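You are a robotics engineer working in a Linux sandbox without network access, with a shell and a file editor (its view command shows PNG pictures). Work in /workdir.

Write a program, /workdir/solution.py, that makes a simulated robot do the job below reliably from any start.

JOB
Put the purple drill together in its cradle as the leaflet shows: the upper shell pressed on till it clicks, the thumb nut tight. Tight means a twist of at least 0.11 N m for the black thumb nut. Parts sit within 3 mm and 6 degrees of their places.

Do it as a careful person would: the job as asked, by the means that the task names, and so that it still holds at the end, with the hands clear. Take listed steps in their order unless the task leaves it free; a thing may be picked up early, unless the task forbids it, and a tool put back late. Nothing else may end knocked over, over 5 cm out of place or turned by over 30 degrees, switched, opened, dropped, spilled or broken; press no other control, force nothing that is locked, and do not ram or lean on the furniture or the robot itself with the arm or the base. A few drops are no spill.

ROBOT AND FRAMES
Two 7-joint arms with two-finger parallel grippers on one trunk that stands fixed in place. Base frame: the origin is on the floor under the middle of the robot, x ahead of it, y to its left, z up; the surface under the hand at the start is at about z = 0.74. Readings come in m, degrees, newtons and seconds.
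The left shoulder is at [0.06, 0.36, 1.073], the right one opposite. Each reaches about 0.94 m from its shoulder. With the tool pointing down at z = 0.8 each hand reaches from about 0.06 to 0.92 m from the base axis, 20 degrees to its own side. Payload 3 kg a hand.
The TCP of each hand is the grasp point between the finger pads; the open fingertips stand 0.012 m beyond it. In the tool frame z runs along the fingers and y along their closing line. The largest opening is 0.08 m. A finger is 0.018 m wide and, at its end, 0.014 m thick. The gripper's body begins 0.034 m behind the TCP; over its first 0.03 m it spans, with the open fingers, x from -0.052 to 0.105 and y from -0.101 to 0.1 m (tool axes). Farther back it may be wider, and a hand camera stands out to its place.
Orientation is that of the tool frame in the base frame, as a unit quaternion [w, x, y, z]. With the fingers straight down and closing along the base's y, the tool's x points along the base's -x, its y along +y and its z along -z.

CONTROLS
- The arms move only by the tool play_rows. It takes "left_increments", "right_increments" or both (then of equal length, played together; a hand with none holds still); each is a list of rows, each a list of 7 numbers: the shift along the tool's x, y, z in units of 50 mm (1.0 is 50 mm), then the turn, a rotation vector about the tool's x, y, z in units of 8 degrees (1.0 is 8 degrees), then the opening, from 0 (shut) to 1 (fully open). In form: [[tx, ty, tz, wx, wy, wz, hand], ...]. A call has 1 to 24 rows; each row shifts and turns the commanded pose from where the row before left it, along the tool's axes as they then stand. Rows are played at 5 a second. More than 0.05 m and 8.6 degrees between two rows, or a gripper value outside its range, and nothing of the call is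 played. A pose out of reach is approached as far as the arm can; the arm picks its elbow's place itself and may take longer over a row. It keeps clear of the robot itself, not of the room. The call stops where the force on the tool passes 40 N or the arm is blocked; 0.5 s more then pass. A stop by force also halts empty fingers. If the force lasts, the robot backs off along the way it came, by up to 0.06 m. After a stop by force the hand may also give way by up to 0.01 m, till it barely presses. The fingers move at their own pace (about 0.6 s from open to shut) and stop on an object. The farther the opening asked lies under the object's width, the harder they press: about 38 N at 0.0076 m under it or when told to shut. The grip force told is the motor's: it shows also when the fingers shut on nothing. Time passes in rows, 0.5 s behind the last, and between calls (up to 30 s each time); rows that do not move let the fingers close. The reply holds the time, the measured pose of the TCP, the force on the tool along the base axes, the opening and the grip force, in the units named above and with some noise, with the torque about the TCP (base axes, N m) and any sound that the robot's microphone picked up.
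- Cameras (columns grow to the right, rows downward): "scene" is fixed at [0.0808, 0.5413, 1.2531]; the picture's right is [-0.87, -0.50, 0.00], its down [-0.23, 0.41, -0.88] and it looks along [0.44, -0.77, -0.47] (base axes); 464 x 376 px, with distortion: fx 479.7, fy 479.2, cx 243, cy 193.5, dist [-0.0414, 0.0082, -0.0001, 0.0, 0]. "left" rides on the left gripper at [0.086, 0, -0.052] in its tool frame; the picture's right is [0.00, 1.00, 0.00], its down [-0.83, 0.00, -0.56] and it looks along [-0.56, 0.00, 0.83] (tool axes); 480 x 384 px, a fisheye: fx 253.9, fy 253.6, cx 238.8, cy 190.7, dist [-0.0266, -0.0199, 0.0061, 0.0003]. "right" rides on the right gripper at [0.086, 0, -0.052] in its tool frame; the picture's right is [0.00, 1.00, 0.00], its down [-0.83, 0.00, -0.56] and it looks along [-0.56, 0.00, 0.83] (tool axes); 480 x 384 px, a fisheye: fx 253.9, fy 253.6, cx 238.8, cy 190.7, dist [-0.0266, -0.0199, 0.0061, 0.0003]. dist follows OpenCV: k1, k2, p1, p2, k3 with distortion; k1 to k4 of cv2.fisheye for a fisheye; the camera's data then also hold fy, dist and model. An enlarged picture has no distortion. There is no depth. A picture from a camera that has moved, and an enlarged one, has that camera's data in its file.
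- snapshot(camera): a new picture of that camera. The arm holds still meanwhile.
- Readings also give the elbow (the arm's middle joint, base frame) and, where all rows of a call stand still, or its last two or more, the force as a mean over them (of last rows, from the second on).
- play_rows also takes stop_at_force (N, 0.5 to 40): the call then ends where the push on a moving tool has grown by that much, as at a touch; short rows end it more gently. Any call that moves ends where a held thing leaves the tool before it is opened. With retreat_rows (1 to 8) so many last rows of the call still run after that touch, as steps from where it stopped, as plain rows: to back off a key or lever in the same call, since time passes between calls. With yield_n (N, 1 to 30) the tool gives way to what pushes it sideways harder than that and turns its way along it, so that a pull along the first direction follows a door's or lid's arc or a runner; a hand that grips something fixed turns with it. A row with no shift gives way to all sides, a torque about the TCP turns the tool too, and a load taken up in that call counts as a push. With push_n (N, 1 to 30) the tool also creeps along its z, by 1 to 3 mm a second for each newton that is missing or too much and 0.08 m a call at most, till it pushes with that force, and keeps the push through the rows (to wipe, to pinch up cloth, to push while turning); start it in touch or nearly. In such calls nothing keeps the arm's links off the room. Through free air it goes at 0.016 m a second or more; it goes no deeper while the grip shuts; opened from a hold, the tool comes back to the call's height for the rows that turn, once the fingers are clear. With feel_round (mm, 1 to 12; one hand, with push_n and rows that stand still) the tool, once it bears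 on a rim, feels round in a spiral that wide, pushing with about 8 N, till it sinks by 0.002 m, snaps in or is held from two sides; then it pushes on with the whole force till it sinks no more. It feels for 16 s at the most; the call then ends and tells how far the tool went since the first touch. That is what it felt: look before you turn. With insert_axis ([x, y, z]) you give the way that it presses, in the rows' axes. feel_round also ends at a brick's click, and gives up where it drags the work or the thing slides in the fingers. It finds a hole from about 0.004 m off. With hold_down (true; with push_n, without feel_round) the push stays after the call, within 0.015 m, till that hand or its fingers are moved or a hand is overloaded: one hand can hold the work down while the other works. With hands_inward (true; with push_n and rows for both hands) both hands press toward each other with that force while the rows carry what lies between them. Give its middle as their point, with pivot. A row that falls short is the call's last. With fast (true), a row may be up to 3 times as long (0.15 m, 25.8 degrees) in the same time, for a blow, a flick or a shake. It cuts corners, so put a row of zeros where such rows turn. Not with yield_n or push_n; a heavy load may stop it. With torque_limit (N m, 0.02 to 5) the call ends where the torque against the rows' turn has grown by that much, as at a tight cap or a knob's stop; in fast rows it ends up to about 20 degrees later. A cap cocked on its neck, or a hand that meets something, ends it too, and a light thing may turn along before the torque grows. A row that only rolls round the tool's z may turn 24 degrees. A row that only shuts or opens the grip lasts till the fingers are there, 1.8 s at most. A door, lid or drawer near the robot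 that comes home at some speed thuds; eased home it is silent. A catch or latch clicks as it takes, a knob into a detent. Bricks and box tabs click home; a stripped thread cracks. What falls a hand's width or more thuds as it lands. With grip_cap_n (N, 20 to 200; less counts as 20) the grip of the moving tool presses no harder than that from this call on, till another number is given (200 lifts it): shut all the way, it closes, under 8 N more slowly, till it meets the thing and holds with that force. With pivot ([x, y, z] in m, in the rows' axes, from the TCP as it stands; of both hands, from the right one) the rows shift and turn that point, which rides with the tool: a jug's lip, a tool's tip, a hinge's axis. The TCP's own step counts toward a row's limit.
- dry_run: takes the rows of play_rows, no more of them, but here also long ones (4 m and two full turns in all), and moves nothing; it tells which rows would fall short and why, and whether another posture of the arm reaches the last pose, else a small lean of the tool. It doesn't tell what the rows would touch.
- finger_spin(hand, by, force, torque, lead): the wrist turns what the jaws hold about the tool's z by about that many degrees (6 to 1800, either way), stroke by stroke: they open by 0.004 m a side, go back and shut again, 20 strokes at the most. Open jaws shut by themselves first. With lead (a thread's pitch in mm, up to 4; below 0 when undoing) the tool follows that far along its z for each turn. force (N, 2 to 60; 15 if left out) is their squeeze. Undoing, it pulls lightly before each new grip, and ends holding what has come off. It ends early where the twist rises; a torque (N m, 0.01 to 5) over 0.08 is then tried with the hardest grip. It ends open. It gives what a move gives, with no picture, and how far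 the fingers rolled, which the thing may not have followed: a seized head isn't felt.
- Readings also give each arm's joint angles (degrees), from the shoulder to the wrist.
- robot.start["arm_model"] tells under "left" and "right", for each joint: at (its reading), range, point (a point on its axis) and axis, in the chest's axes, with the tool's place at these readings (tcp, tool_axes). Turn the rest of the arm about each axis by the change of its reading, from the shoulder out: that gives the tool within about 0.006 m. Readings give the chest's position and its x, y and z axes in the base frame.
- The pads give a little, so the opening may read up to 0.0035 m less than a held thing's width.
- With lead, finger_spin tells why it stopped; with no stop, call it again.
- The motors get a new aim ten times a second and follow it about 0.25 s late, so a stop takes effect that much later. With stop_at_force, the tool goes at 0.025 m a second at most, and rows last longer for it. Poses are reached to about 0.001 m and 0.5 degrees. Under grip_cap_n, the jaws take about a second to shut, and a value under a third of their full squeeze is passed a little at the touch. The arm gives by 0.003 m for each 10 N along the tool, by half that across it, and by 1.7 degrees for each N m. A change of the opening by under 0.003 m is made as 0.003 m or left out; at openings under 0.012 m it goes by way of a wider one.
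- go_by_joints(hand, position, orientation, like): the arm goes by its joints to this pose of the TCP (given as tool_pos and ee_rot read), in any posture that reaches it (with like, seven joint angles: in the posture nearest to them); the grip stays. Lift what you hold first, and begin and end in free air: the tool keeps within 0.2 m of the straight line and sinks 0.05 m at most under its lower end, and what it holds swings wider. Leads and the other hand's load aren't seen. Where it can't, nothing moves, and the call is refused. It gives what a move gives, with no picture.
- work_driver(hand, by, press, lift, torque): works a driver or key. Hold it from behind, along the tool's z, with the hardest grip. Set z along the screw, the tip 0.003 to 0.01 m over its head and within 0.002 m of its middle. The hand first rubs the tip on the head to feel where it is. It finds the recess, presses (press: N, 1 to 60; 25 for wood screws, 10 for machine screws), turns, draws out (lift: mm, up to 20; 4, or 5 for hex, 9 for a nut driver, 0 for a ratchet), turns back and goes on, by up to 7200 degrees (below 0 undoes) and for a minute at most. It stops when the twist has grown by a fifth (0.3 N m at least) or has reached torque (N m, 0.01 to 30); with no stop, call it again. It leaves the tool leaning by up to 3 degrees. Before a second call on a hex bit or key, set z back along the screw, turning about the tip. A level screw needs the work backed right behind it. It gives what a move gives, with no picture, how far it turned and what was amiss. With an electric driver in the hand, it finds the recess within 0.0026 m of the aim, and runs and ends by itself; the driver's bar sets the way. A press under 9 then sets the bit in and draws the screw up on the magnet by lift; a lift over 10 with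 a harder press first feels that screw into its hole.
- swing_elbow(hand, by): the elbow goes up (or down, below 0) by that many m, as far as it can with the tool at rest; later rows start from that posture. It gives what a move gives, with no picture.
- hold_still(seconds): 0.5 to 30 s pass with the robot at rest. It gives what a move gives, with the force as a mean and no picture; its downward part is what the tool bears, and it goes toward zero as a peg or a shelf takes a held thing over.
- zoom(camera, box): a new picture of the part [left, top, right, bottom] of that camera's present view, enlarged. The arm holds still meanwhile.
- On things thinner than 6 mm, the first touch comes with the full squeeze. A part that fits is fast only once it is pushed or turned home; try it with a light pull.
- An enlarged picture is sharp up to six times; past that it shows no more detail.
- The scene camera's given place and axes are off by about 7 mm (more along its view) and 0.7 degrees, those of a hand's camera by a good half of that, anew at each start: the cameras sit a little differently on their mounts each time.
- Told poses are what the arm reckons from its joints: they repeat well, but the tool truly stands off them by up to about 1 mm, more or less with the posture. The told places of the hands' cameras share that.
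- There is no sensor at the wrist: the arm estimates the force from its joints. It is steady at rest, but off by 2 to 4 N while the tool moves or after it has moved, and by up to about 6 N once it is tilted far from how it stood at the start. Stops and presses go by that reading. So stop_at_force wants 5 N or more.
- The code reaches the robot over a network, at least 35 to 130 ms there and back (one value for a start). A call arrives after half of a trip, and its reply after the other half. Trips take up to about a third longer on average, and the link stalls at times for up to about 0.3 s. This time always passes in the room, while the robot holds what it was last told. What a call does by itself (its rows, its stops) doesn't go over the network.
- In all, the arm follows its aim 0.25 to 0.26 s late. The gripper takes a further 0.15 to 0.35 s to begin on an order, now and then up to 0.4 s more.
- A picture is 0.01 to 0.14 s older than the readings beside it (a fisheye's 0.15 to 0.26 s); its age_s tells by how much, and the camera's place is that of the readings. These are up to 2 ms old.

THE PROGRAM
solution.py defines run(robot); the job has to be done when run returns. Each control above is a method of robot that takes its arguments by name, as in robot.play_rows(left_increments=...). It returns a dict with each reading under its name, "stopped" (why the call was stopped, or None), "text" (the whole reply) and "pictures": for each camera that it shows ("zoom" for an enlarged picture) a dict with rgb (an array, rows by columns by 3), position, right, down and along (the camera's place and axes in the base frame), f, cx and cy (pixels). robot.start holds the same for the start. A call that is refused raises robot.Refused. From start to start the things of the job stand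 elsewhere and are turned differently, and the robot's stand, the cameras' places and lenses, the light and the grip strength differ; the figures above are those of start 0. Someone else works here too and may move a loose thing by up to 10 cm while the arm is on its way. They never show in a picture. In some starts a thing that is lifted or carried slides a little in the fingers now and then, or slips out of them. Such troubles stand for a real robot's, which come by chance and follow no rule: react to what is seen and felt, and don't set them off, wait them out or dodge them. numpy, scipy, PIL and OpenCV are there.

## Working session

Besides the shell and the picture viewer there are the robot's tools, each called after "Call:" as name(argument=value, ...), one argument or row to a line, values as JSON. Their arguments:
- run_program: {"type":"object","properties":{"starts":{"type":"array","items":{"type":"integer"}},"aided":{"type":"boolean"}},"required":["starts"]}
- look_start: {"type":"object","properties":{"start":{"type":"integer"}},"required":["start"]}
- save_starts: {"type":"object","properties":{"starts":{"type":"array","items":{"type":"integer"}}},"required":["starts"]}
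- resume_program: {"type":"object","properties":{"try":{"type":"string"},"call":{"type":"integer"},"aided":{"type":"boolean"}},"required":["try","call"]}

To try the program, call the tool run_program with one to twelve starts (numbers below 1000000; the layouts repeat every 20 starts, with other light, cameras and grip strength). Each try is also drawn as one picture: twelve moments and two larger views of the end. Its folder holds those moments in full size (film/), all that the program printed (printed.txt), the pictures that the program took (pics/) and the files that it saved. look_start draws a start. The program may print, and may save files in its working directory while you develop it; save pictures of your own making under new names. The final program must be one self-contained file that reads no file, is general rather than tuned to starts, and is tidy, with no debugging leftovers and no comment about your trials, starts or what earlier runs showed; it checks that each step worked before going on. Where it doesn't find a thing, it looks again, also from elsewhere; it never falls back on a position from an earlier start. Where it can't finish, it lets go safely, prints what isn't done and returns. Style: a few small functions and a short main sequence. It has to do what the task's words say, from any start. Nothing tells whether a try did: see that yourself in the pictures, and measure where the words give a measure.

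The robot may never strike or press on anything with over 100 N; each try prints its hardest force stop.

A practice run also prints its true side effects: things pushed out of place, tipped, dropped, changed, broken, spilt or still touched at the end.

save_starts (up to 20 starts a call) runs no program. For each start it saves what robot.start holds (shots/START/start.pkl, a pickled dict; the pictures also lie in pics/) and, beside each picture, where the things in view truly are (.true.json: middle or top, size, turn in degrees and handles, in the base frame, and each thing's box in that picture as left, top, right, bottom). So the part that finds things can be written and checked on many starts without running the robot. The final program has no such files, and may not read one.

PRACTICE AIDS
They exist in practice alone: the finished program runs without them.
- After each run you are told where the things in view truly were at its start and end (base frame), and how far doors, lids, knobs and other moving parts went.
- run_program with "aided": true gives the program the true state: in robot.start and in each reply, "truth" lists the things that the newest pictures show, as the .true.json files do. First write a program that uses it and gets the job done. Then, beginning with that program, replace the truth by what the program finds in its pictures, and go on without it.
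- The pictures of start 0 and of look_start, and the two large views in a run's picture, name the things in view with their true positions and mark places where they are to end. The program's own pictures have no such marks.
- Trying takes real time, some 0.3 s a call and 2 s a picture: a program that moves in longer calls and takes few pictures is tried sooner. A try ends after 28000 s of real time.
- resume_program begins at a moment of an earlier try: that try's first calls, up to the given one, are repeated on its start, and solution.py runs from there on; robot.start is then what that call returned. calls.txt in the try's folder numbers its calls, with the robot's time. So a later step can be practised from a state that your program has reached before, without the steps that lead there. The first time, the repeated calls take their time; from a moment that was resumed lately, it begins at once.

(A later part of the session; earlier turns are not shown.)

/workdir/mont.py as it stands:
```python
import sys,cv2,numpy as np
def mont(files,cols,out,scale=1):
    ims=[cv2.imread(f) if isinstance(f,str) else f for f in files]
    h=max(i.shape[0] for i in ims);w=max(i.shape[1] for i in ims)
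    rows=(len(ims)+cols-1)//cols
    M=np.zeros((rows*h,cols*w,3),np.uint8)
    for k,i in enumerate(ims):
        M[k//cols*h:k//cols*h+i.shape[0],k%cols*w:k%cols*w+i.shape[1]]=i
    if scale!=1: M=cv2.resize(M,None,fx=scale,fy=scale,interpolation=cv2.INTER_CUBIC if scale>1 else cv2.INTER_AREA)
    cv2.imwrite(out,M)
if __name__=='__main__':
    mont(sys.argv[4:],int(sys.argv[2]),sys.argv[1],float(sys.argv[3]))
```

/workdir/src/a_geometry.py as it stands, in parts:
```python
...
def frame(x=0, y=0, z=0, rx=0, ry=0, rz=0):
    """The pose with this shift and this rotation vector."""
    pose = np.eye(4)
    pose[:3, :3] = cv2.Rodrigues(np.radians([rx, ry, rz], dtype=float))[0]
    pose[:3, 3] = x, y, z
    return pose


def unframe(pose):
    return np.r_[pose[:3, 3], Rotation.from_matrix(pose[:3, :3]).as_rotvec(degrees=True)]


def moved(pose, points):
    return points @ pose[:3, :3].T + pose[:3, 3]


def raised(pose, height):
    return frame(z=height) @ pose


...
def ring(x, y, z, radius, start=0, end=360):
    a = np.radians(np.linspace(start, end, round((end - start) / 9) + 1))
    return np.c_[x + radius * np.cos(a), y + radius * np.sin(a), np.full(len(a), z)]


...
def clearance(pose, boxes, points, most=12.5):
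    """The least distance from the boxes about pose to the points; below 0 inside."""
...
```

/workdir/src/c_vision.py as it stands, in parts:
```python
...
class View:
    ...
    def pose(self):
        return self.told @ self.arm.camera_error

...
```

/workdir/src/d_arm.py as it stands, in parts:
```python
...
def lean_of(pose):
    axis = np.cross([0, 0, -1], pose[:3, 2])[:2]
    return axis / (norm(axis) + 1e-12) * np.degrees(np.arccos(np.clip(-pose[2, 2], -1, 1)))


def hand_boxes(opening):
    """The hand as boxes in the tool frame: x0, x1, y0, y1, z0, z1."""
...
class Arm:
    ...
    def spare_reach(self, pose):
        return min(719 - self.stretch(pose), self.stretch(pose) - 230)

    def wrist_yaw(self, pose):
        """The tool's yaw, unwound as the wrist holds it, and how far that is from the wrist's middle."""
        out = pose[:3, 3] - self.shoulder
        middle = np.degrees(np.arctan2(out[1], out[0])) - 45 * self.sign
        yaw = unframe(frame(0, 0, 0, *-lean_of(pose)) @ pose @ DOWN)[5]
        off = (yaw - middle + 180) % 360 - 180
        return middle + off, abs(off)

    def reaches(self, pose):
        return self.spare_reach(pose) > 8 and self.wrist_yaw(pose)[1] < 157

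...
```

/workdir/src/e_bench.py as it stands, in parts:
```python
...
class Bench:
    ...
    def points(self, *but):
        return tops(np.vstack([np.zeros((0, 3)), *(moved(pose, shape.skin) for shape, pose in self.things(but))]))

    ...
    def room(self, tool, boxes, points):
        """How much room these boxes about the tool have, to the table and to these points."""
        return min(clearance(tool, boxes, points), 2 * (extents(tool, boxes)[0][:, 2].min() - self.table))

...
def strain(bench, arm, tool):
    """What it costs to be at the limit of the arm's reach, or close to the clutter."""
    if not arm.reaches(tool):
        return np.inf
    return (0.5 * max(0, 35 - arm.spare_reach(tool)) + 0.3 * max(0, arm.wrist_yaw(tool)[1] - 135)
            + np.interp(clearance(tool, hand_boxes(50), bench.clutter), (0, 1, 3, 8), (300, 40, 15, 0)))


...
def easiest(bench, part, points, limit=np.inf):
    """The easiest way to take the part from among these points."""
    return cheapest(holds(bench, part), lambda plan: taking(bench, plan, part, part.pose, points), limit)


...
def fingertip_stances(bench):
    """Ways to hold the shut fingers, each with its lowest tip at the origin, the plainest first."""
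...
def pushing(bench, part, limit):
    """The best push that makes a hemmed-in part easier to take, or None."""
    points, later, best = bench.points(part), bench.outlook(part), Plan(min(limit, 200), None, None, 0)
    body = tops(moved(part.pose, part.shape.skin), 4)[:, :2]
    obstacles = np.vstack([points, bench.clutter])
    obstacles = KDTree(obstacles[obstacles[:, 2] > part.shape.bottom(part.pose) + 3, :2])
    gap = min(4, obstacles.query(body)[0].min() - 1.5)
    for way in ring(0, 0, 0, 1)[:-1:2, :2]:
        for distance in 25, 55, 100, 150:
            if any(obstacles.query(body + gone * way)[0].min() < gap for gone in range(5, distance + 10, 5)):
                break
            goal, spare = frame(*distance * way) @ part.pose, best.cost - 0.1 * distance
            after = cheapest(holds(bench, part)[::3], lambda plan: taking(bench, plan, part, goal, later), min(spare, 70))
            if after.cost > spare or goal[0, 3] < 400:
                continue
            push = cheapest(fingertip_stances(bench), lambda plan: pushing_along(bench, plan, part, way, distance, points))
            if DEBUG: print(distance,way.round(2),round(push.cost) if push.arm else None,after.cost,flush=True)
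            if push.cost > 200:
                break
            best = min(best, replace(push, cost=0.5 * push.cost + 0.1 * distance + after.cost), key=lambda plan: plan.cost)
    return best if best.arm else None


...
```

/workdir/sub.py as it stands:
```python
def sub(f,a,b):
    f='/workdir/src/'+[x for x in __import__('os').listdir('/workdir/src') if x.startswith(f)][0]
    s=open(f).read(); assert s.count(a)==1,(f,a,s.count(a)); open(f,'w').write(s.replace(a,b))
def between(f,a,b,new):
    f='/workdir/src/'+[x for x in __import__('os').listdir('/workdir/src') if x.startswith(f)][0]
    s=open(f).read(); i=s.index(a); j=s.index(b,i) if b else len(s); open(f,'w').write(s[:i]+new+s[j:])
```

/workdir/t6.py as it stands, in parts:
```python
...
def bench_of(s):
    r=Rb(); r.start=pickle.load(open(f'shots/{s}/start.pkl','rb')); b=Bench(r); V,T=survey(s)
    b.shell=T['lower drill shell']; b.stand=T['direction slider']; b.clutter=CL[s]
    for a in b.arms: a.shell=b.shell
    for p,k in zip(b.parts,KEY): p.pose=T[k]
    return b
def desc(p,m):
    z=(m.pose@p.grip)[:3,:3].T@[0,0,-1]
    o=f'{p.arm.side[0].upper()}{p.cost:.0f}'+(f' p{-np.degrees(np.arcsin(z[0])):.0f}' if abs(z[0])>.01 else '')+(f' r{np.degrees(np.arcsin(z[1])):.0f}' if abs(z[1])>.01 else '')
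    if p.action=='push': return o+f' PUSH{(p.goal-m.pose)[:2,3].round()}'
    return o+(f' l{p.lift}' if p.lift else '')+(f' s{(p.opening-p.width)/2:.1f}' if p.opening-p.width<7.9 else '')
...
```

```bash
cd /workdir && cat src/f_*.py src/z_dev.py; cat mk sm; cat t6.py t21.py
```

```text
# ---------------------------------------------------------------- taking a part

def locate(bench, part):
    """Measure the part from close above, and search for it if it is no longer there."""
    for _ in range(4):
        if part.pose is None:
            bench.find(part)
        was = part.pose
        view = bench.look_down(bench.nearer_arm(was[:3, 3]), was[:3, 3], part.shape.length / 2 + 35, 240)
        if not bench.spot(part, [Chart(view, bench.table)], [was, was @ frame(rz=180)]):
            bench.find(part, near=was[:3, 3])
        elif apart(was, part.pose)[0] < 15:
            return
    raise Trouble(f'the {part.name} could not be measured')


def take(bench, part, plan):
    """Grip the part as planned, measure how it sits in the fingers, and lift it."""
    arm, was = plan.arm, part.pose
    arm.grip = min(80, plan.opening)
    bench.travel(arm, was @ plan.grip @ frame(z=-45))
    view = arm.look(moved(was, part.shape.skin), 22)
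    poses = [frame(*shift) @ was for shift in sorted(product(np.arange(-15, 16, 1.5), repeat=2), key=norm)]
    pose, merit = best_fit(part.shape, poses, view, ON_TABLE, bench.solids(part), step=2)
    if merit < 0.27 or apart(was, pose)[0] > 5:
        raise Mishap(f'the {part.name} is not where it was')
    part.pose = pose
    tool = part.pose @ plan.grip
    arm.settle(tool @ frame(z=-30), np.zeros((1, 3)), 0.4)
    if arm.move(tool, step=5, stop_at_force=9):
        raise Mishap(f'the fingers met something on their way to the {part.name}')
    arm.settle(tool, np.zeros((1, 3)), 0.4)
    arm.set_grip(0)
    view = arm.look(moved(part.pose, part.shape.skin))
    if not holding(arm, plan):
        arm.set_grip(plan.opening)
        raise Mishap(f'the fingers did not close on the {part.name}')
    others, tilt = bench.solids(part), 0.3 if plan.square else 5
    part.pose = fit(part.shape, view.tool @ inv(plan.grip), [view], (1.5, 1.5, 0.3, tilt, tilt, 2), others, 1.2)[0]
    arm.load, arm.held = part, inv(view.tool) @ part.pose
    arm.seemed = inv(view.tool) @ fit(part.shape, part.pose, [view], IN_HAND, others, 0.5, axes=view.tool)[0]
    arm.go([raised(arm.aim, 45)])
    check_hold(arm, plan)


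def holding(arm, plan):
    return abs(arm.opening + 1 - plan.width) < (3 if plan.square else 5)


def check_hold(arm, plan):
    if not holding(arm, plan):
        raise Mishap(f'the {arm.load.name} slipped out of the fingers')


def measure_hold(bench, arm, plan):
    """See whether the load has slid in the fingers, and allow for it. Returns whether it has."""
    part = arm.load
    view = arm.look(moved(arm.pose @ arm.held, part.shape.skin), 24)
    check_hold(arm, plan)
    slides = [frame()] + [frame(x, 0, z + 7, ry=ry) @ frame(z=-7)
                          for x, z, ry in product(range(-7, 8), range(-4, 9), range(-21, 22, 3))]
    poses = [view.tool @ slide @ arm.seemed for slide in slides]
    seems = inv(view.tool) @ best_fit(part.shape, poses, view, IN_HAND, bench.solids(part), axes=view.tool)[0]
    distance, angle = apart(arm.seemed, seems)
    if distance < 0.8 and angle < 2:
        return False
    arm.held, arm.seemed = seems @ inv(arm.seemed) @ arm.held, seems
    return True


def let_go(arm, plan):
    """Open the fingers a little and draw them back."""
    arm.set_grip(plan.width + RELEASE)
    arm.rest()
    arm.load = None
    arm.go([arm.aim @ frame(z=-20), raised(arm.aim @ frame(z=-20), 30)])


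def set_down(bench, part, plan):
    arm = plan.arm
    bench.travel(arm, raised(plan.goal, 30) @ inv(arm.held))
    measure_hold(bench, arm, plan)
    arm.go([raised(plan.goal, 10) @ inv(arm.held)])
    arm.move(raised(plan.goal, 0.3) @ inv(arm.held), step=3, stop_at_force=8)
    part.pose = plan.goal
    let_go(arm, plan)


# ---------------------------------------------------------------- seating a part

def sight_seat(bench, arm, plan):
    """The part's goal, corrected by what the camera sees of the lower shell from here."""
    part = arm.load
    view = arm.look(ring(*plan.goal[:2, 3], arm.shell[2, 3], 55))
    others = [*bench.solids(part, shell=False), *part.shape.at(view.tool @ arm.held)]
    shell = fit(LOWER_SHELL, arm.shell, [view], (0.7, 0.7, 0.3, 0.05, 0.05, 0.2), others, 0.8)[0]
    return shell @ inv(arm.shell) @ plan.goal


def height_over(arm, goal):
    return (arm.pose @ arm.held)[2, 3] - goal[2, 3]


def allow_for_slide(bench, part, plan):
    """The plan, made good for the way in which the part now sits in the fingers."""
    if measure_hold(bench, plan.arm, plan):
        plan = leaving(bench, replace(plan, grip=inv(plan.arm.held)), plan.goal, part.drop + 1, bench.points(part))
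        if plan.cost == np.inf:
            raise Mishap(f'the {part.name} has slid too far in the fingers')
    return plan


def lower(bench, part, plan, goal):
    """Lower the load into its seat. Where it meets a rim, try again a little to the side."""
    arm = plan.arm
    for x, y in [(0, 0), (0, 0), *ring(0, 0, 0, 0.9)[:-1:10, :2], *ring(0, 0, 0, 1.7)[:-1:5, :2]]:
        there, lift = frame(x, y) @ goal, max(plan.lift, THREAD if part.shape is NUT else 0)
        arm.settle(raised(there, part.entry + 2) @ inv(arm.held), moved(arm.held, part.shape.corners), 0.3)
        arm.move(raised(there, lift) @ inv(arm.held), step=2, stop_at_force=11 if part.shape is NUT else 7)
        check_hold(arm, plan)
        if height_over(arm, goal) < lift + 3:
            return
        arm.go([raised(arm.aim, part.entry + 4 - height_over(arm, goal))])
        plan = allow_for_slide(bench, part, plan)
    raise Mishap(f'the {part.name} did not go in')


def inspect(bench, arm, part, seat):
    """How far the part lies off its seat: the shift along and the turn about the base's axes."""
    view = arm.look(moved(seat, part.shape.skin), 16)
    poses = [raised(seat, z) @ frame(rx=rx, ry=ry)
             for z, rx, ry in product(range(14), *[(0, -5, 5, -10, 10, -15, 15)] * 2)]
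    pose, merit = best_fit(part.shape, poses, view, (0.7, 0.7, 3, 3, 3, 1.5), bench.solids(part))
    return np.r_[pose[:3, 3] - seat[:3, 3], unframe(pose @ inv(seat))[3:]], merit


def put_in(bench, part, plan):
    arm = plan.arm
    bench.travel(arm, raised(plan.goal, part.entry + 12) @ inv(arm.held))
    plan = allow_for_slide(bench, part, plan)
    goal = sight_seat(bench, arm, plan)
    lower(bench, part, plan, goal)
    part.pose = plan.goal
    let_go(arm, plan)
    inspect(bench, arm, part, goal)
    part.seated = True


def recover(bench, part, plan):
    """After a mishap: get the hand clear, and put down what it still holds."""
    arm = plan.arm
    arm.rest()
    if arm.load:
        part.pose = frame(*(arm.pose @ arm.held)[:2, 3], rz=unframe(arm.pose @ arm.held)[5]) @ bench.upright(part.shape)
        if not holding(arm, plan):
            arm.load = None
    arm.move(raised(arm.aim, max(0, bench.table + 130 - arm.aim[2, 3])))
    if arm.load:
        set_down(bench, part, setting_aside(bench, replace(plan, grip=inv(arm.held)), part))


def place(bench, part):
    """Get the part into its seat, setting it or others aside first where that is needed."""
    for _ in range(12):
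        aside = in_the_way(bench)
        mover = aside or part
        locate(bench, mover)
        plan = choose(bench, mover, seat=aside is None)
        try:
            take(bench, mover, plan)
            if plan.seats:
                return put_in(bench, mover, plan)
            set_down(bench, mover, plan)
        except Mishap as mishap:
            print(f'Trying again: {mishap}')
            recover(bench, mover, plan)
    raise Trouble(f'the {part.name} could not be put in')


# ---------------------------------------------------------------- closing the drill

def upright_tool(bench, position, opening):
    """The arm and the upright tool pose that best suit this place in the lower shell's frame."""
    points = bench.points()
    choices = [(arm, tool_pose(moved(arm.shell, np.array(position)), yaw)) for arm in bench.arms for yaw in range(0, 360, 15)]
    return min(choices, key=lambda choice: strain(bench, *choice) + 0.05 * choice[0].wrist_yaw(choice[1])[1]
               + 2 * choice[0].sign - min(5, room(bench, raised(choice[1], 20), opening, points)))


def press_shut(bench):
    """Press on the upper shell with the shut fingers till it clicks."""
    for (x, y), force in product(((-5, 15), (-18, -30), (-10, 62)), (30, 36)):
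        arm, tool = upright_tool(bench, (x, y, 34 if y < 40 else 40), 0)
        arm.grip = 0
        bench.travel(arm, raised(tool, 15))
        arm.move(raised(tool, -3), step=2, stop_at_force=7)
        arm.play([arm.aim] * 14, push_n=30)
        clicked = 'snap' in arm.reply['text']
        arm.aim = arm.pose
        arm.go([raised(tool, 20)])
        if clicked:
            return
    raise Trouble('the upper shell did not click')


def tighten(bench, nut):
    """Spin the nut down its stud and tighten it."""
    arm, tool = upright_tool(bench, np.add(nut.seat, (0, 0, 11)), 34)
    seat = arm.shell @ frame(*nut.seat)
    arm.grip = 34
    bench.travel(arm, raised(tool, 30))
    tight = False
    for torque in [0.18] * 6 + [0.14] * 3:
        height = inspect(bench, arm, nut, seat)[0][2]
        if tight and height < 1.5:
            return arm.go([raised(arm.aim, 40)])
        arm.settle(raised(tool, max(0, height - 1)), np.zeros((1, 3)), 0.3)
        arm.note(bench.robot.finger_spin(hand=arm.side, by=900, force=15, torque=torque, lead=0.8))
        arm.aim, tight = arm.pose, 'torque asked' in (arm.reply['stopped'] or '')
    raise Trouble('the thumb nut did not get tight')


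def run(robot):
    bench = Bench(robot)
    *inner, shell, holder, nut = bench.parts
    try:
        bench.explore()
        for part in *inner, shell:
            place(bench, part)
        press_shut(bench)
        place(bench, holder)
        place(bench, nut)
        tighten(bench, nut)
    except Trouble as trouble:
        print('Not done:', trouble)
    for arm in bench.arms:
        bench.park(arm)


# ======== development wrapper (not part of the final program)
import time as _t, pickle as _pk, functools as _ft, traceback as _tb
_L=open('log.txt','w'); _S=dict(n=0,truth={},depth=0,bench=None,t0=_t.time(),k=0)
np.set_printoptions(precision=1,suppress=True,linewidth=200)
def _log(*a): print('  '*_S['depth']+' '.join(str(x) for x in a),file=_L,flush=True)
_KEY={'gearbox':('drill gearbox',(0,0,0)),'motor':('drill motor',(0,0,0)),'trigger switch':('trigger switch',(14,0,0)),'direction slider':('direction slider',(0,0,0)),'speed board':('speed control board',(0,0,0)),'work light':('work light',(5,0,0)),'contact block':('contact block',(0,-7.5,0)),'upper shell':('upper drill shell',(0,0,14.5)),'bit holder':('bit holder',(0,0,0)),'thumb nut':('black thumb nut',(0,0,0))}
def _p(pose): return None if pose is None else unframe(pose)
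def _tr(part,pose):
    k,o=_KEY[part.name]; t=_S['truth'].get(k)
    if t is None or pose is None: return ''
    return f"err {moved(pose,np.array(o,float))-1000*np.array(t['centre'])} yaw {(np.degrees(np.arctan2(pose[1,0],pose[0,0]))-t['yaw']+180)%360-180:.1f} tilt {t['tilt']}"
class _Rb:
    def __init__(s,r): s.r=r; s.start=r.start; s.Refused=r.Refused
    def __getattr__(s,name):
        f=getattr(s.r,name)
        def g(**k):
            _S['n']+=1; rep=f(**k)
            if rep.get('truth'):
                tr=rep['truth']; tr=tr['things'] if isinstance(tr,dict) else tr
                _S['truth'].update({t['name']:t for t in tr})
            o={a:b for a,b in k.items() if 'increments' not in a and a not in('seconds','camera','box','insert_axis') and name!='swing_elbow'}
            extra=[l for l in rep['text'].split('\n') if any(w in l.lower() for w in('heard',))]
            if rep['stopped'] or (o and name!='dry_run') or extra:
                sd='left' if 'left_increments' in k or k.get('hand')=='left' else 'right'
                _log(f"#{_S['n']}",name,o,'STOP:',rep['stopped'] and rep['stopped'].split('): ')[-1][:70],'F',rep.get(sd+'_wrist_force'),'pos',rep.get(sd+'_tool_pos'),'op',rep.get(sd+'_opening'),extra)
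                if 'feel_round' in k or name=='finger_spin': _log('    TEXT',' | '.join(l for l in rep['text'].split('\n') if not l.startswith(('left_','right_','chest','clock')))[:600])
            return rep
        return g
def _wrap(name,after=None,owner=None):
    f=getattr(owner,name) if owner else globals()[name]
    def g(*a,**k):
        if not after: _log(f"#{_S['n']} [{_t.time()-_S['t0']:.0f}s]",name,*[x.name for x in a if isinstance(x,Part)]); _S['depth']+=1
        try: r=f(*a,**k)
        except (Mishap,Trouble) as e:
            if not after: _log('!!',type(e).__name__,e)
            raise
        finally:
            if not after: _S['depth']-=1
        if after: after(r,*a,**k)
        return r
    setattr(owner,name,g) if owner else globals().__setitem__(name,g)
def _overlay(view,shape,poses):
    im=np.clip(view.image,0,255).astype(np.uint8)[:,:,::-1].copy()
    for p,c in zip(poses,[(255,255,0),(0,0,255)]):
        P,_=shape.edges_from(moved(inv(p),view.pose[:3,3]))
        for u in np.round(view.pixels(moved(p,P))).astype(int):
            if (u>=0).all() and u[0]<im.shape[1] and u[1]<im.shape[0]: im[u[1],u[0]]=c
    return im
def _fit(r,shape,pose,views,slack,*a,**k):
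    _S.setdefault('fits',[]).append(r); _S['view']=views[-1]
    if slack is ON_TABLE or _S.get('quiet'): return
    nm=[n for n,v in globals().items() if v is shape][0]; _S['k']+=1
    _log(f"#{_S['n']} fit{_S['k']}",nm,'moved',unframe(inv(pose)@r[0]),f'merit {r[1]:.2f}')
    cv2.imwrite(f"fit{_S['k']:03d}.jpg",_overlay(views[-1],shape,[r[0]]),[1,92])
def _search(r,shape,*a,**k):
    nm=[n for n,v in globals().items() if v is shape][0]
    _log(f"#{_S['n']} search",nm,[(round(float(m),2),_p(p)[[0,1,5]]) for m,p in r[:3]])
def _desc(p):
    z=p.grip[:3,:3].T@[0,0,-1]
    return f'{p.arm.side} cost {p.cost:.0f} pitch {np.degrees(np.arcsin(z[0])):.0f} roll {np.degrees(np.arcsin(z[1])):.0f} w {p.width:.0f} open {p.opening:.0f} lift {p.lift} seats {p.seats} goal {_p(p.goal)}'
def _quiet(name,owner):
    f=getattr(owner,name)
    def g(*a,**k):
        _S['quiet']=True
        try: return f(*a,**k)
        finally: _S['quiet']=False
    setattr(owner,name,g)
_wrap('fit',_fit); _wrap('search',_search); _quiet('calibrate',Bench)
_wrap('spot',lambda r,b,part,*a,**k:_log('spot',part.name,_p(part.pose),_tr(part,part.pose)),Bench)
_wrap('calibrate',lambda r,b,arm:_log('cal',arm.side,np.round(unframe(arm.camera_error),2).tolist(),np.round(unframe(arm.shell),2).tolist()),Bench)
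_wrap('choose',lambda r,*a,**k:_log('plan',_desc(r)))
_wrap('settle',lambda r,arm,goal,*a,**k:_log(f"#{_S['n']} settle",unframe(inv(goal)@arm.pose)),Arm)
_wrap('take',lambda r,b,part,plan:_log('held vs plan',unframe(plan.grip@plan.arm.held),'opening',plan.arm.opening,_tr(part,part.pose)))
def _insp(b,arm,part,seat):
    _S['quiet']=True; _S['fits']=[]
    try: r=_in(b,arm,part,seat)
    finally: _S['quiet']=False
    F=_S['fits']; _S['k']+=1; v=_S['view']
    _log(f"#{_S['n']} inspect{_S['k']}",part.name,r[0],[round(float(f[1]),2) for f in F],_tr(part,seat))
    cv2.imwrite(f"fit{_S['k']:03d}.jpg",_overlay(v,part.shape,[max(F,key=lambda f:f[1])[0]]),[1,92]); return r
_in=inspect; inspect=_insp
_wrap('raise_elbow',lambda r,arm:r or _log('FLIPPED',arm.reply[arm.side+'_joint angles']),Arm)
_wrap('lower',lambda r,b,part,plan,goal:_log('lowered',unframe(inv(goal)@plan.arm.pose@plan.arm.held),'lift',plan.lift))
for _n in 'place locate take put_in set_down let_go recover press_shut tighten'.split(): _wrap(_n)
_mh=measure_hold
def measure_hold(b,arm,plan):
    was=arm.seemed; _S['quiet']=True; _S['fits']=[]
    try: r=_mh(b,arm,plan)
    finally: _S['quiet']=False
    F=_S['fits']; _S['k']+=1; v=_S['view']; best=max(F,key=lambda f:f[1])
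    _log(f"#{_S['n']} hold{_S['k']}",'SLID' if arm.seemed is not was else 'same',unframe(inv(v.tool)@best[0]@inv(was)),[round(float(f[1]),2) for f in F],'op',round(arm.opening,1))
    cv2.imwrite(f"fit{_S['k']:03d}.jpg",_overlay(v,arm.load.shape,[v.tool@arm.seemed]),[1,92]); return r
_wrap('find',None,Bench)
def _save(r,b,*a):
    st=dict(n=_S['n'],b={k:v for k,v in vars(b).items() if k not in('robot','arms','parts')},parts=[{k:v for k,v in vars(p).items() if k not in ('shape','grips','seat','entry','drop','turns','name')} for p in b.parts],
            arms=[{k:v for k,v in vars(a).items() if k not in('robot','reply','load')} for a in b.arms])
    _pk.dump(st,open(f"state{_S['n']:04d}.pkl",'wb')); _log('CHECKPOINT',_S['n'])
_wrap('place',_save); _wrap('explore',_save,Bench)
def _restore(robot,path):
    st=_pk.load(open(path,'rb')); b=Bench.__new__(Bench); vars(b).update(st['b']); b.robot=robot; b.parts=drill_parts(); b.arms=[]
    for p,v in zip(b.parts,st['parts']): vars(p).update(v)
    for v in st['arms']:
        a=Arm.__new__(Arm); vars(a).update(v); a.robot=robot; a.load=None; b.arms.append(a)
    _S['n']=st['n']; return b
_place=place
def place(b,part):
    try: _place(b,part)
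    except (Trouble,Mishap) as e:
        print('LOST',part.name,e); _log('LOST',part.name,e); part.seated=True
        for a in b.arms: a.load=None
_rec=recover
def recover(b,part,plan):
    had=plan.arm.load and not holding(plan.arm,plan)
    if had: _log('SLIP',part.name,'at',_p(plan.arm.pose@plan.arm.held))
    _rec(b,part,plan)
    if had: _collect(b,part,plan.arm)
def _collect(b,part,arm):
    arm.grip=80
    target=np.r_[part.pose[:2,3],b.table+15]
    v=b.look_down(arm,target,200,400); t=_S['truth'].get(_KEY[part.name][0]); _log('FELL',part.name,t)
    if t: target=1000*np.array(t['centre'])
    V=[v]
    for yaw,pitch in (180,22),(150,-10),(70,0),(-10,0):
        turn=tool_pose((0,0,0),-arm.sign*yaw)@frame(ry=pitch); back=moved(turn,np.array([0.42,0,-0.91]))*215
        b.travel(arm,arm.drawn_in(frame(*target+back)@turn@frame(*-arm.mount[:3,3]),40))
        V.append(arm.look(box(-1,1,-1,1,0,0)*(part.shape.length/2+35)+target))
    t=_S['truth'].get(_KEY[part.name][0]); _log('FELL',part.name,t)
    _pk.dump(dict(part=part.name,truth=t,table=b.table,shell=b.shell,stand=b.stand,poses=[p.pose for p in b.parts],seated=[p.seated for p in b.parts],err=arm.camera_error,mount=arm.mount,side=arm.side,
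        views=[{k:(np.uint8(x.round().clip(0,255)) if k=='image' else x) for k,x in vars(v).items() if k not in('arm','fingers')} for v in V]),open(f"drop{_S['n']:04d}.pkl",'wb'))
_run=run
def run(robot):
    try: (globals().get('_resume') or _run)(_Rb(robot))
    except Exception: _log(_tb.format_exc()); print(_tb.format_exc()[-600:])
    _log('END',_S['n'],f"{_t.time()-_S['t0']:.0f}s")
#!/bin/bash
cd /workdir; cat src/[a-f]_*.py src/z_dev.py $1 > solution.py; python -c "import ast;ast.parse(open('solution.py').read())"
#!/usr/bin/env python
import sys,glob,re
for d in sorted(glob.glob(f'/workdir/runs/{sys.argv[1]}*'),key=lambda d:int(d.split('start')[1])):
    try: L=open(d+'/log.txt').read().split('\n')
    except OSError: print(d,'no log'); continue
    out=[]; cur=''
    for l in L:
        s=l.strip(); m=re.match(r'#(\d+)',s)
        if m: n=m.group(1)
        if s.startswith('!!') and (not out or s[:60] not in out[-1]): out.append(f'#{n} '+re.sub(r'stopped in row \d+ \(\w+ hand\): |; the commanded.*','',s)[:110])
        elif s.startswith(('LOST','FLIP','Traceback','END','NOTE')) or 'Error' in s: out.append(s[:200])
        elif s.startswith('FELL') and s[:60] not in out[-1]: out.append(re.sub(r"'name': '[^']*', |'size': [^\]]*\], |, 'foot.*",'',s))
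        elif ' SLID ' in s: out.append(s.split(']')[0]+']')
        elif s.startswith('plan') and int(s.split()[3].replace('inf','999'))>60: out.append(f'#{n} '+s.split('goal')[0])
        elif 'stop_at_force\': 7} STOP: the force' in s or 'stop_at_force\': 11} STOP: the force' in s: out.append(f'#{n} touch')
    print('==',d.split('/')[-1],' | '.join(out))
from dev import *
import sys
KEY=['drill gearbox','drill motor','trigger switch','direction slider','speed control board','work light','contact block','upper drill shell','bit holder','black thumb nut']
CL=pickle.load(open('tmp/clutter.pkl','rb'))
class Rb: pass
def bench_of(s):
    r=Rb(); r.start=pickle.load(open(f'shots/{s}/start.pkl','rb')); b=Bench(r); V,T=survey(s)
    b.shell=T['lower drill shell']; b.stand=T['direction slider']; b.clutter=CL[s]
    for a in b.arms: a.shell=b.shell
    for p,k in zip(b.parts,KEY): p.pose=T[k]
    return b
def desc(p,m):
    z=(m.pose@p.grip)[:3,:3].T@[0,0,-1]
    o=f'{p.arm.side[0].upper()}{p.cost:.0f}'+(f' p{-np.degrees(np.arcsin(z[0])):.0f}' if abs(z[0])>.01 else '')+(f' r{np.degrees(np.arcsin(z[1])):.0f}' if abs(z[1])>.01 else '')
    if p.action=='push': return o+f' PUSH{(p.goal-m.pose)[:2,3].round()}'
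    return o+(f' l{p.lift}' if p.lift else '')+(f' s{(p.opening-p.width)/2:.1f}' if p.opening-p.width<7.9 else '')
def simulate(b,o):
    t0=time.time(); ok=True
    for part in b.parts:
        o+='|'
        try:
            for k in range(8):
                aside=in_the_way(b); m=aside or part
                p=choose(b,m,aside is None); d=desc(p,m); m.pose=p.goal
                if p.cost>25 or p.action!='seat': o+=m.name.split()[-1][:3]+' '+d
                if p.action=='seat': break
                o+=' >> '
            else: o+='LOOP'; ok=False
        except Trouble: o+=m.name+' NONE'; ok=False
        part.pose=b.shell@frame(*part.seat); part.seated=True
    print(o,f'{time.time()-t0:.0f}s',flush=True); return ok
if __name__=='__main__':
  for s in map(int,sys.argv[1:]): simulate(bench_of(s),f'{s:2d}')
from t6 import *
import dev
dev.DEBUG=1
for a in sys.argv[1:]:
    s,i=map(int,a.split(':')); b=bench_of(s); part=b.parts[i]; t0=time.time(); print('==',a)
    p=pushing(b,part,200); print(p and desc(p,part),time.time()-t0)
```

```bash
cd /workdir && cat t9.py dev.py && OMP_NUM_THREADS=1 python t9.py 19
```

```text
from t6 import *
COL={'steel':(200,200,200),'wood':(120,170,210),'purple':(160,60,130),'grey':(170,170,170),'black':(30,30,30),'red':(0,0,220),'green':(0,140,0),'blue':(200,80,0),'yellow':(0,220,220),'orange':(0,120,255)}
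def draw(b,extra=(),sc=0.55):
    im=np.full((int(620*sc),int(1300*sc),3),(130,160,130),np.uint8)
    px=lambda P:np.int32(np.c_[(550-P[:,1])*sc,(980-P[:,0])*sc])
    for u,z in zip(px(b.clutter),b.clutter[:,2]): cv2.circle(im,tuple(map(int,u)),1,(255,255,255),-1)
    for s in sorted(b.solids(),key=lambda s:s.corners[:,2].max()): cv2.fillConvexPoly(im,cv2.convexHull(px(s.corners)),COL[s.colour])
    for c in extra: cv2.polylines(im,[cv2.convexHull(px(c))],True,(0,0,255),1)
    return im
if __name__=='__main__':
    ims=[]
    for s in map(int,sys.argv[1:]):
        b=bench_of(s); g=[c.corners for c in GEARBOX.at(b.shell@frame(77,69.5,0))]
        im=draw(b,g); cv2.putText(im,str(s),(5,25),0,0.9,(0,0,0),2); ims.append(im)
    mont(ims,2,'tmp/a.png')
import glob,pickle,cv2,numpy as np,time
from mont import mont
for f in sorted(glob.glob('/workdir/src/[a-e]_*.py')): exec(compile(open(f).read(),f,'exec'))
class FakeArm:
    blinds=Arm.blinds
    def __init__(s,side='right'):
        s.side=side; s.camera_error=np.eye(4); s.opening=80; s.mat=None
        M=np.eye(4); a=np.array([-.562,0,.827]); a/=norm(a); r=np.array([0,1.,0]); M[:3,:3]=np.array([r,np.cross(a,r),a]).T; M[:3,3]=86.3,0,-52; s.mount=M
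NAMES={'drill gearbox':(GEARBOX,(0,0,22)),'drill motor':(MOTOR,(0,0,18)),'trigger switch':(TRIGGER,(-14,0,12)),'direction slider':(SLIDER_IN_STAND,(0,0,29)),'speed control board':(BOARD,(0,0,11)),'work light':(LIGHT,(-5,0,10)),'contact block':(CONTACTS,(0,7.5,11)),'upper drill shell':(UPPER_SHELL,(0,0,0)),'bit holder':(HOLDER,(0,0,6)),'black thumb nut':(NUT,(0,0,9)),'lower drill shell':(LOWER_SHELL,(0,0,38)),'slider stand':(STAND,(0,0,29))}
def tpose(t):
    sh,o=NAMES[t['name']]
    return frame(1000*t['centre'][0],1000*t['centre'][1],740,rz=t['yaw'])@frame(*o)
def overlay(view,items,scale=1):
    im=np.clip(view.image,0,255).astype(np.uint8)[:,:,::-1].copy()
    if scale!=1: im=cv2.resize(im,None,fx=scale,fy=scale,interpolation=cv2.INTER_CUBIC)
    for sh,p in items:
        P,_=sh.edges_from(moved(inv(p),view.pose[:3,3]))
        for u in (view.pixels(moved(p,P))+.5)*scale-.5:
            u=np.round(u).astype(int)
            if (u>=0).all() and u[0]<im.shape[1] and u[1]<im.shape[0]: im[u[1],u[0]]=(255,255,0)
    return im
def survey(s,D=[]):
    if not D: D.append(pickle.load(open('/workdir/tmp/survey.pkl','rb')))
    out,T=D[0][s]; A={k:FakeArm(k) for k in('left','right')}
    if s==13: T['lower drill shell']=dict(name='lower drill shell',centre=[.621,-.103,.79],yaw=-90)
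    return [View(A[k],p) for k,p,xy in out],{k:tpose(t) for k,t in T.items() if k in NAMES}
import json
def picture(f):
    j=json.load(open(f[:-4]+'.json')); j=j.get('camera',j) if isinstance(j.get('camera'),dict) else j
    p=dict(j); p['rgb']=cv2.imread(f)[:,:,::-1]
    if 'f' not in p: p['f']=p['fx']
    return p
def drop(f):
    d=pickle.load(open(f,'rb')); a=FakeArm(d['side']); a.camera_error=d['err']; a.mount=d['mount']; V=[]
    for x in d['views']:
        v=View.__new__(View); vars(v).update(x); v.image=v.image.astype(np.float32); v.arm=a; v.fingers=a.blinds(v.tool); V.append(v)
    return d,V
```

View /workdir/tmp/a.png

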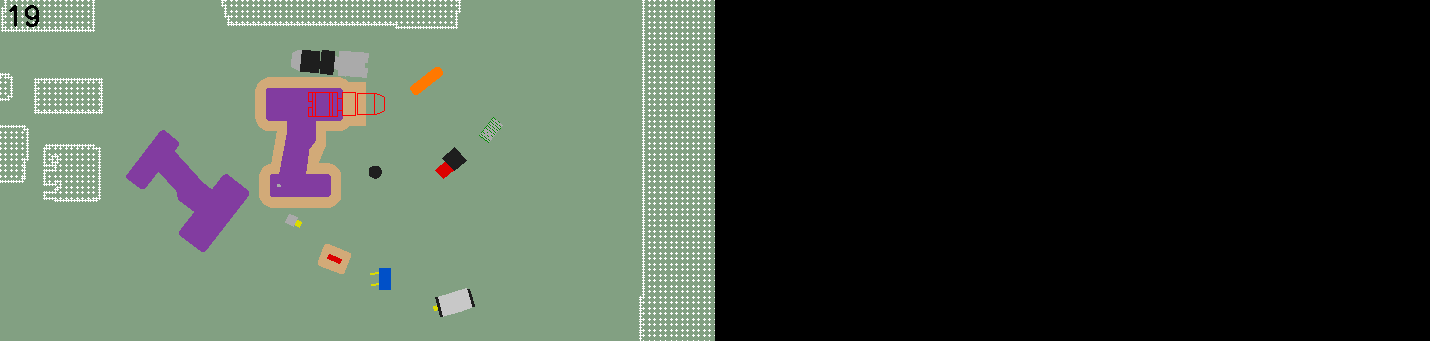

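```bash
cd /workdir && cat > t22.py <<'E'
from t6 import *
b=bench_of(19); part=b.parts[0]; points=b.points(part)
print(unframe(part.pose), unframe(b.shell))
for way in (np.array([0,-1.]),np.array([0,1.])):
  print('way',way); n=0
  for plan in fingertip_stances(b):
    boxes, body = hand_boxes(0), moved(part.pose, part.shape.skin)
    middle, (bottom, top) = body.mean(0), np.percentile(body[:, 2], (0, 100))
    behind = middle[:2] + way * (((body - middle)[:, :2] @ way).min() - 20)
    for height in bottom + 3, (bottom + top) / 2:
        tool = frame(*behind, height, rz=np.degrees(np.arctan2(way[1], way[0]))) @ plan.grip
        if plan.arm.spare_reach(tool) < -15 or b.room(tool, boxes[6:], points) < -15: continue
        for _ in range(5):
            tool = frame(*way * (clearance(tool, boxes[:6], body) - 3)) @ tool
        path = [frame(*way * gone) @ tool for gone in np.linspace(0, 100 + 3, 5)] + [raised(tool, 25)]
        r=min(b.room(pose, boxes, points) for pose in path)
        c=clearance(tool, boxes, body),clearance(tool, boxes[:6], body)
        if plan.arm.reaches(tool) and r>0 and n<14:
            n+=1
            print(plan.arm.side,round(plan.cost),height-bottom,unframe(tool).round(),np.round(c,1),'room',round(r,1),'strain',[round(min(999,strain(b,plan.arm,p))) for p in path])
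E
OMP_NUM_THREADS=1 python t22.py; OMP_NUM_THREADS=1 python t21.py 19:0
```

```text
[866. -50. 762.   0.   0.  86.] [721.  -3. 778.   0.   0. -90.]
way [ 0. -1.]
left 21 22.200000000000045 [859.  37. 777. 174.  -0.  47.] [3. 3.] room 5.3 strain [11, 999, 999, 999, 999, 9]
left 29 22.200000000000045 [860.  41. 777. 161. -43.  43.] [3. 3.] room 5.3 strain [11, 15, 999, 999, 999, 8]
left 29 22.200000000000045 [860.  38. 779. 164.  -4.  44.] [3. 3.] room 4.3 strain [7, 12, 999, 999, 999, 4]
left 37 22.200000000000045 [ 859.   40.  779. -167.   41.  -48.] [3. 3.] room 2.4 strain [9, 13, 999, 999, 999, 6]
left 37 22.200000000000045 [861.  39. 779. 152. -45.  37.] [3. 3.] room 4.2 strain [15, 999, 999, 999, 999, 12]
left 37 22.200000000000045 [859.  38. 779. 167.  41.  48.] [3. 3.] room 2.5 strain [13, 999, 999, 999, 999, 10]
way [0. 1.]
right 8 3.0 [ 862. -149.  757.  178.   -0.   23.] [1.7 3. ] room 1.8 strain [11, 999, 999, 999, 999, 9]
right 8 22.200000000000045 [ 862. -147.  776.  178.   -0.   23.] [2.9 2.9] room 12.5 strain [10, 13, 999, 999, 999, 8]
right 8 22.200000000000045 [ 862. -147.  776.    0.  165.   -0.] [2.9 2.9] room 5.6 strain [10, 13, 999, 999, 999, 8]
right 15 22.200000000000045 [ 859. -147.  777.  174.   -0.   47.] [3. 3.] room 5.3 strain [0, 0, 0, 5, 10, 0]
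right 16 22.200000000000045 [ 863. -134.  778. -113.  116.    5.] [3. 3.] room 8.4 strain [13, 999, 999, 999, 999, 12]
right 16 3.0 [ 862. -146.  759. -169.   -2.  -22.] [3. 3.] room 0.6 strain [8, 12, 999, 999, 999, 6]
right 16 22.200000000000045 [ 862. -141.  778. -169.   -2.  -22.] [3. 3.] room 12.5 strain [7, 10, 999, 999, 999, 5]
right 16 22.200000000000045 [ 863. -142.  776. -169.  -45.  -22.] [3. 3.] room 9.9 strain [15, 999, 999, 999, 999, 13]
right 16 22.200000000000045 [ 863. -134.  778. -125. -122.  -27.] [3. 3.] room 8.4 strain [18, 999, 999, 999, 999, 17]
right 16 22.200000000000045 [ 862. -141.  778.   -2.  164.   14.] [3. 3.] room 5.0 strain [7, 10, 999, 999, 999, 5]
right 16 22.200000000000045 [ 863. -142.  776.  -43.  160.    6.] [3. 3.] room 6.6 strain [11, 999, 999, 999, 999, 9]
right 23 22.200000000000045 [ 863. -135.  779. -104.  109.   19.] [3. 3.] room 1.1 strain [23, 13, 999, 999, 999, 8]
right 23 22.200000000000045 [ 860. -150.  777.  161.  -43.   43.] [2.6 2.6] room 5.3 strain [2, 7, 11, 999, 999, 0]
right 23 22.200000000000045 [ 860. -140.  779. -164.   -4.  -44.] [3. 3.] room 4.4 strain [0, 0, 0, 3, 7, 0]
== 19:0
55 [-0. -1.] None 48.350490612469414
55 [ 0.31 -0.95] None 68.54992729403813
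None 7.805076360702515
```

```bash
cd /workdir && python - <<'E'
from sub import *
sub('e',"for height in bottom + 3, (bottom + top) / 2:","for height in bottom + 3, (bottom + top) / 2, (bottom + 2 * top) / 3:")
sub('e',"    for way in ring(0, 0, 0, 1)[:-1:2, :2]:\n","    axis = part.pose[:2, np.abs(part.pose[2, :3]).argmin()]\n    heading = np.degrees(np.arctan2(axis[1], axis[0]))\n    for way in ring(0, 0, 0, 1, heading, heading + 360)[:-1:2, :2]:\n")
E
OMP_NUM_THREADS=1 python t21.py 19:0 1:6 12:5
```

```text
== 19:0
150 [0.07 1.  ] None 63.17974254535281
55 [-0.07 -1.  ] None 46.539091542062195
55 [ 0.24 -0.97] None 62.15189302502431
None 13.895749568939209
== 1:6
25 [ 0.29 -0.96] 50 69.47257124395915
55 [ 0.29 -0.96] 79 42.80360736053787
100 [ 0.29 -0.96] 318 59.08221459670438
25 [ 0.57 -0.82] 31 79.17102618283408
55 [ 0.57 -0.82] 38 64.8517596546679
55 [-0.8  0.6] 52 57.38338210386823
100 [-0.8  0.6] 55 75.64586199469109
25 [-0.95  0.33] 49 68.03228042213259
55 [-0.95  0.33] 61 29.217462861947578
25 [-1.    0.02] 55 61.30373923710779
55 [-1.    0.02] 333 29.217462861947578
25 [-0.96 -0.29] 52 59.81070611741701
55 [-0.96 -0.29] 55 23.931831574128264
100 [-0.96 -0.29] 55 1.8250019357677147
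55 [-0.82 -0.57] 335 29.217462861947578
55 [-0.6 -0.8] 60 19.870054884381624
100 [-0.6 -0.8] 341 3.937575540431793
55 [-0.33 -0.95] 54 26.726578271971242
100 [-0.33 -0.95] 54 18.919342286073253
150 [-0.33 -0.95] 54 7.503422239540951
R39 p30 r17 PUSH[-96. -29.] 35.2714204788208
== 12:5
55 [-0.81 -0.59] None 16.903509603936232
25 [-0.59 -0.81] None 87.24312354261832
25 [-0.31 -0.95] None 89.31674878146617
55 [ 0. -1.] None 35.84884241154457
55 [ 0.31 -0.95] None 44.05651156187368
55 [-1.  0.] 43 37.306654166754065
55 [-0.95 -0.31] None 16.41475895354715
R64 p30 r17 PUSH[-55.   0.] 15.70105266571045
```

```bash
cd /workdir && cat > t22.py <<'E'
from t6 import *
b=bench_of(19); part=b.parts[0]; points=b.points(part)
for way in (np.array([-.07,-.9976]),):
  print('way',way); n=0
  for plan in fingertip_stances(b):
    boxes, body = hand_boxes(0), moved(part.pose, part.shape.skin)
    middle, (bottom, top) = body.mean(0), np.percentile(body[:, 2], (0, 100))
    behind = middle[:2] + way * (((body - middle)[:, :2] @ way).min() - 20)
    for height in bottom + 3, (bottom + top) / 2, (bottom+2*top)/3:
        tool = frame(*behind, height, rz=np.degrees(np.arctan2(way[1], way[0]))) @ plan.grip
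        if plan.arm.spare_reach(frame(*way*58)@tool) < 5 or b.room(tool, boxes[6:], points) < -15: continue
        for _ in range(5):
            tool = frame(*way * (clearance(tool, boxes[:6], body) - 3)) @ tool
        path = [frame(*way * gone) @ tool for gone in np.linspace(0, 55 + 3, 5)] + [raised(tool, 25)]
        r=min(b.room(pose, boxes, points) for pose in path)
        c=clearance(tool, boxes, body),clearance(tool, boxes[:6], body)
        if plan.arm.reaches(tool) and n<24 and r>-6:
            n+=1
            print(plan.arm.side,round(plan.cost),round(height-bottom),unframe(tool)[:3].round(),lean_of(tool).round(),np.round(c,1),'room',round(r,1),'reach',[round(plan.arm.spare_reach(p)) for p in path],round(plan.arm.wrist_yaw(tool)[1]))
E
OMP_NUM_THREADS=1 python t22.py
```

```text
way [-0.07   -0.9976]
left 27 30 [864.  36. 784.] [ -3. -42.] [3. 3.] room -0.6 reach [26, 21, 16, 11, 6, 32] 117
left 35 22 [866.  41. 777.] [-23. -35.] [3. 3.] room -5.9 reach [26, 22, 17, 13, 8, 32] 147
left 35 30 [865.  35. 784.] [-23. -35.] [3. 3.] room -0.6 reach [26, 22, 17, 13, 8, 32] 147
left 35 22 [865.  38. 779.] [-14. -41.] [3. 3.] room -5.8 reach [28, 23, 19, 14, 9, 34] 121
left 35 30 [865.  37. 786.] [-14. -41.] [3. 3.] room -1.1 reach [29, 25, 20, 16, 10, 36] 121
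left 43 22 [865.  41. 779.] [-14. -41.] [3. 3.] room -2.3 reach [28, 24, 19, 15, 10, 35] 144
left 43 30 [864.  35. 786.] [-14. -41.] [3. 3.] room -1.0 reach [29, 24, 20, 15, 10, 36] 143
left 43 30 [866.  31. 786.] [-32. -28.] [3.1 3.1] room -0.4 reach [19, 15, 11, 7, 2, 25] 151
left 43 30 [865.  33. 787.] [-25. -39.] [3.2 3.2] room -2.0 reach [29, 25, 20, 15, 10, 36] 125
left 51 30 [864.  35. 787.] [ -4. -45.] [3. 3.] room -5.5 reach [29, 25, 20, 15, 9, 36] 139
left 51 30 [864.  36. 787.] [ -2. -46.] [3. 3.] room -5.5 reach [29, 24, 19, 14, 9, 35] 95
```

```bash
cd /workdir && python - <<'E'
from sub import *
sub('e',"(bottom + 2 * top) / 3:","(bottom + 3 * top) / 4:")
sub('e',"for distance in 25, 55, 100, 150:","for distance in 12, 25, 55, 100, 150:")
E
OMP_NUM_THREADS=1 python t21.py 19:0
```

```text
== 19:0
150 [0.07 1.  ] 58 63.17974254535281
55 [-0.07 -1.  ] None 46.539091542062195
55 [ 0.24 -0.97] 47 62.15189302502431
100 [ 0.24 -0.97] 47 68.62513277901233
R91 p30 r9 PUSH[ 13. -53.] 16.58627486228943
```

```bash
cd /workdir && cat > t22.py <<'E'
from t6 import *
b=bench_of(19); part=b.parts[0]; points=b.points(part); p0=part.pose
for dx,dy in (0,0),(4,0),(8,0),(12,0),(16,0),(0,-25),(4,-25),(0,-40),(-4,-55),(-7,-100):
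    part.pose=frame(dx,dy)@p0
    p=easiest(b,part,points); print(dx,dy,desc(p,part) if p.arm else None, p.arm and (p.grip[:3,3].round(), p.arm.spare_reach(part.pose@p.grip).round(), clearance(part.pose@p.grip,hand_boxes(50),b.clutter).round(1)))
E
OMP_NUM_THREADS=1 python t22.py
```

```text
0 0 None None
4 0 None None
8 0 None None
12 0 None None
16 0 None None
0 -25 None None
4 -25 None None
0 -40 R52 p-12 r12 (array([-43.,   1.,   6.]), np.float64(13.0), np.float64(10.8))Traceback (most recent call last):
  File "/workdir/t22.py", line 5, in <module>
    p=easiest(b,part,points); print(dx,dy,desc(p,part) if p.arm else None, p.arm and (p.grip[:3,3].round(), p.arm.spare_reach(part.pose@p.grip).round(), clearance(part.pose@p.grip,hand_boxes(50),b.clutter).round(1)))
                                                                                                                                                         ^^^^^^^^^^^^^^^^^^^^^^^^^^^^^^^^^^^^^^^^^^^^^^^^^^^^^^^^^^
AttributeError: 'float' object has no attribute 'round'
```

```bash
cd /workdir && python - <<'E'
from sub import *
sub('e',"for distance in 12, 25, 55, 100, 150:","for distance in 25, 45, 70, 100, 150:")
E
OMP_NUM_THREADS=1 python t21.py 19:0; (OMP_NUM_THREADS=1 python t6.py 0 1 2 3 4 5 6 7 8 9 > tmp/o1.txt 2>&1 & OMP_NUM_THREADS=1 python t6.py 10 11 12 13 14 15 16 17 18 19 > tmp/o2.txt 2>&1; wait); cat tmp/o1.txt tmp/o2.txt
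```

```text
== 19:0
150 [0.07 1.  ] 58 63.17974254535281
45 [-0.07 -1.  ] 56 48.13497335093139
70 [-0.07 -1.  ] None 44.25121638435162
45 [ 0.24 -0.97] 47 62.23872832335368
70 [ 0.24 -0.97] 47 59.00454577710995
100 [ 0.24 -0.97] 47 68.62513277901233
L81 p42 PUSH[ -3. -45.] 22.115792512893677
 0||mot R42 p-6 >> |swi R29 p12 >> ||||blo R10 >> ||| 28s
 1|lig R2 >> blo R40 p30 r17 PUSH[-96. -29.] >> ||||||||| 94s
 2|||||||||| 6s
 3|gea R43 p-24 r5 l5|mot R4 >> mot L74 p-18 r-11 l15|swi R26 p-12 l3|sli R28 p-24 l3|||||| 50s
 4|gea R11 r6 >> |mot R13 r-6 >> |||||||| 20s
 5|gea R30 r12 l5|mot R34 p-12 l7|||||||| 14s
 6||mot R45 p6 l7|||||||| 8s
 7||mot R35 p-6 >> ||||lig R30 p-18 >> |||| 29s
 8|||||||||| 7s
 9|||||||blo R1 >> ||| 8s
10|hol R6 >> |mot R49 p6 >> ||||lig R27 p6 l1|blo R31 p18 r-6 >> ||| 39s
11|nut R7 p-6 >> ||||boa R88 p15 r10 PUSH[ 8. 24.] >> boa R63 p24 >> ||blo L14 p-6 >> ||| 72s
12|lig R49 p30 r9 PUSH[-70.   0.] >> gea R18 p-24 >> gea R37 r12 l7|mot R4 >> mot L74 p-18 r-11 l15|swi R29 p-12 l3|sli R28 p-24 l3|||||| 100s
13|blo R34 p-6 s2.5 >> |mot L77 p-6 r12 l13||||lig R1 >> |||| 24s
14||mot R16 p-6 r-6 >> mot R33 p-12 l9|swi R1 >> ||||||| 16s
15||mot R1 >> |||boa R32||blo R45 p12 r-6 >> ||| 22s
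16|hol R24 >> nut R10 >> gea R61 p-18 r-17 l12||||boa R130 p24 >> ||||| 55s
17|||||boa R33 p-6 >> ||blo R10 >> ||| 13s
18|boa L39 p-6 >> lig L60 p15 PUSH[  8. 150.] >> gea R1 >> |mot L31 r-6 l11||||lig L26 p-6 >> |||| 60s
19|gea L81 p42 PUSH[ -3. -45.] >> gea R48 p-6 r12 >> |mot R54 r12 l13||||lig R31 p-6 >> |||hol R27 p6| 97s
```

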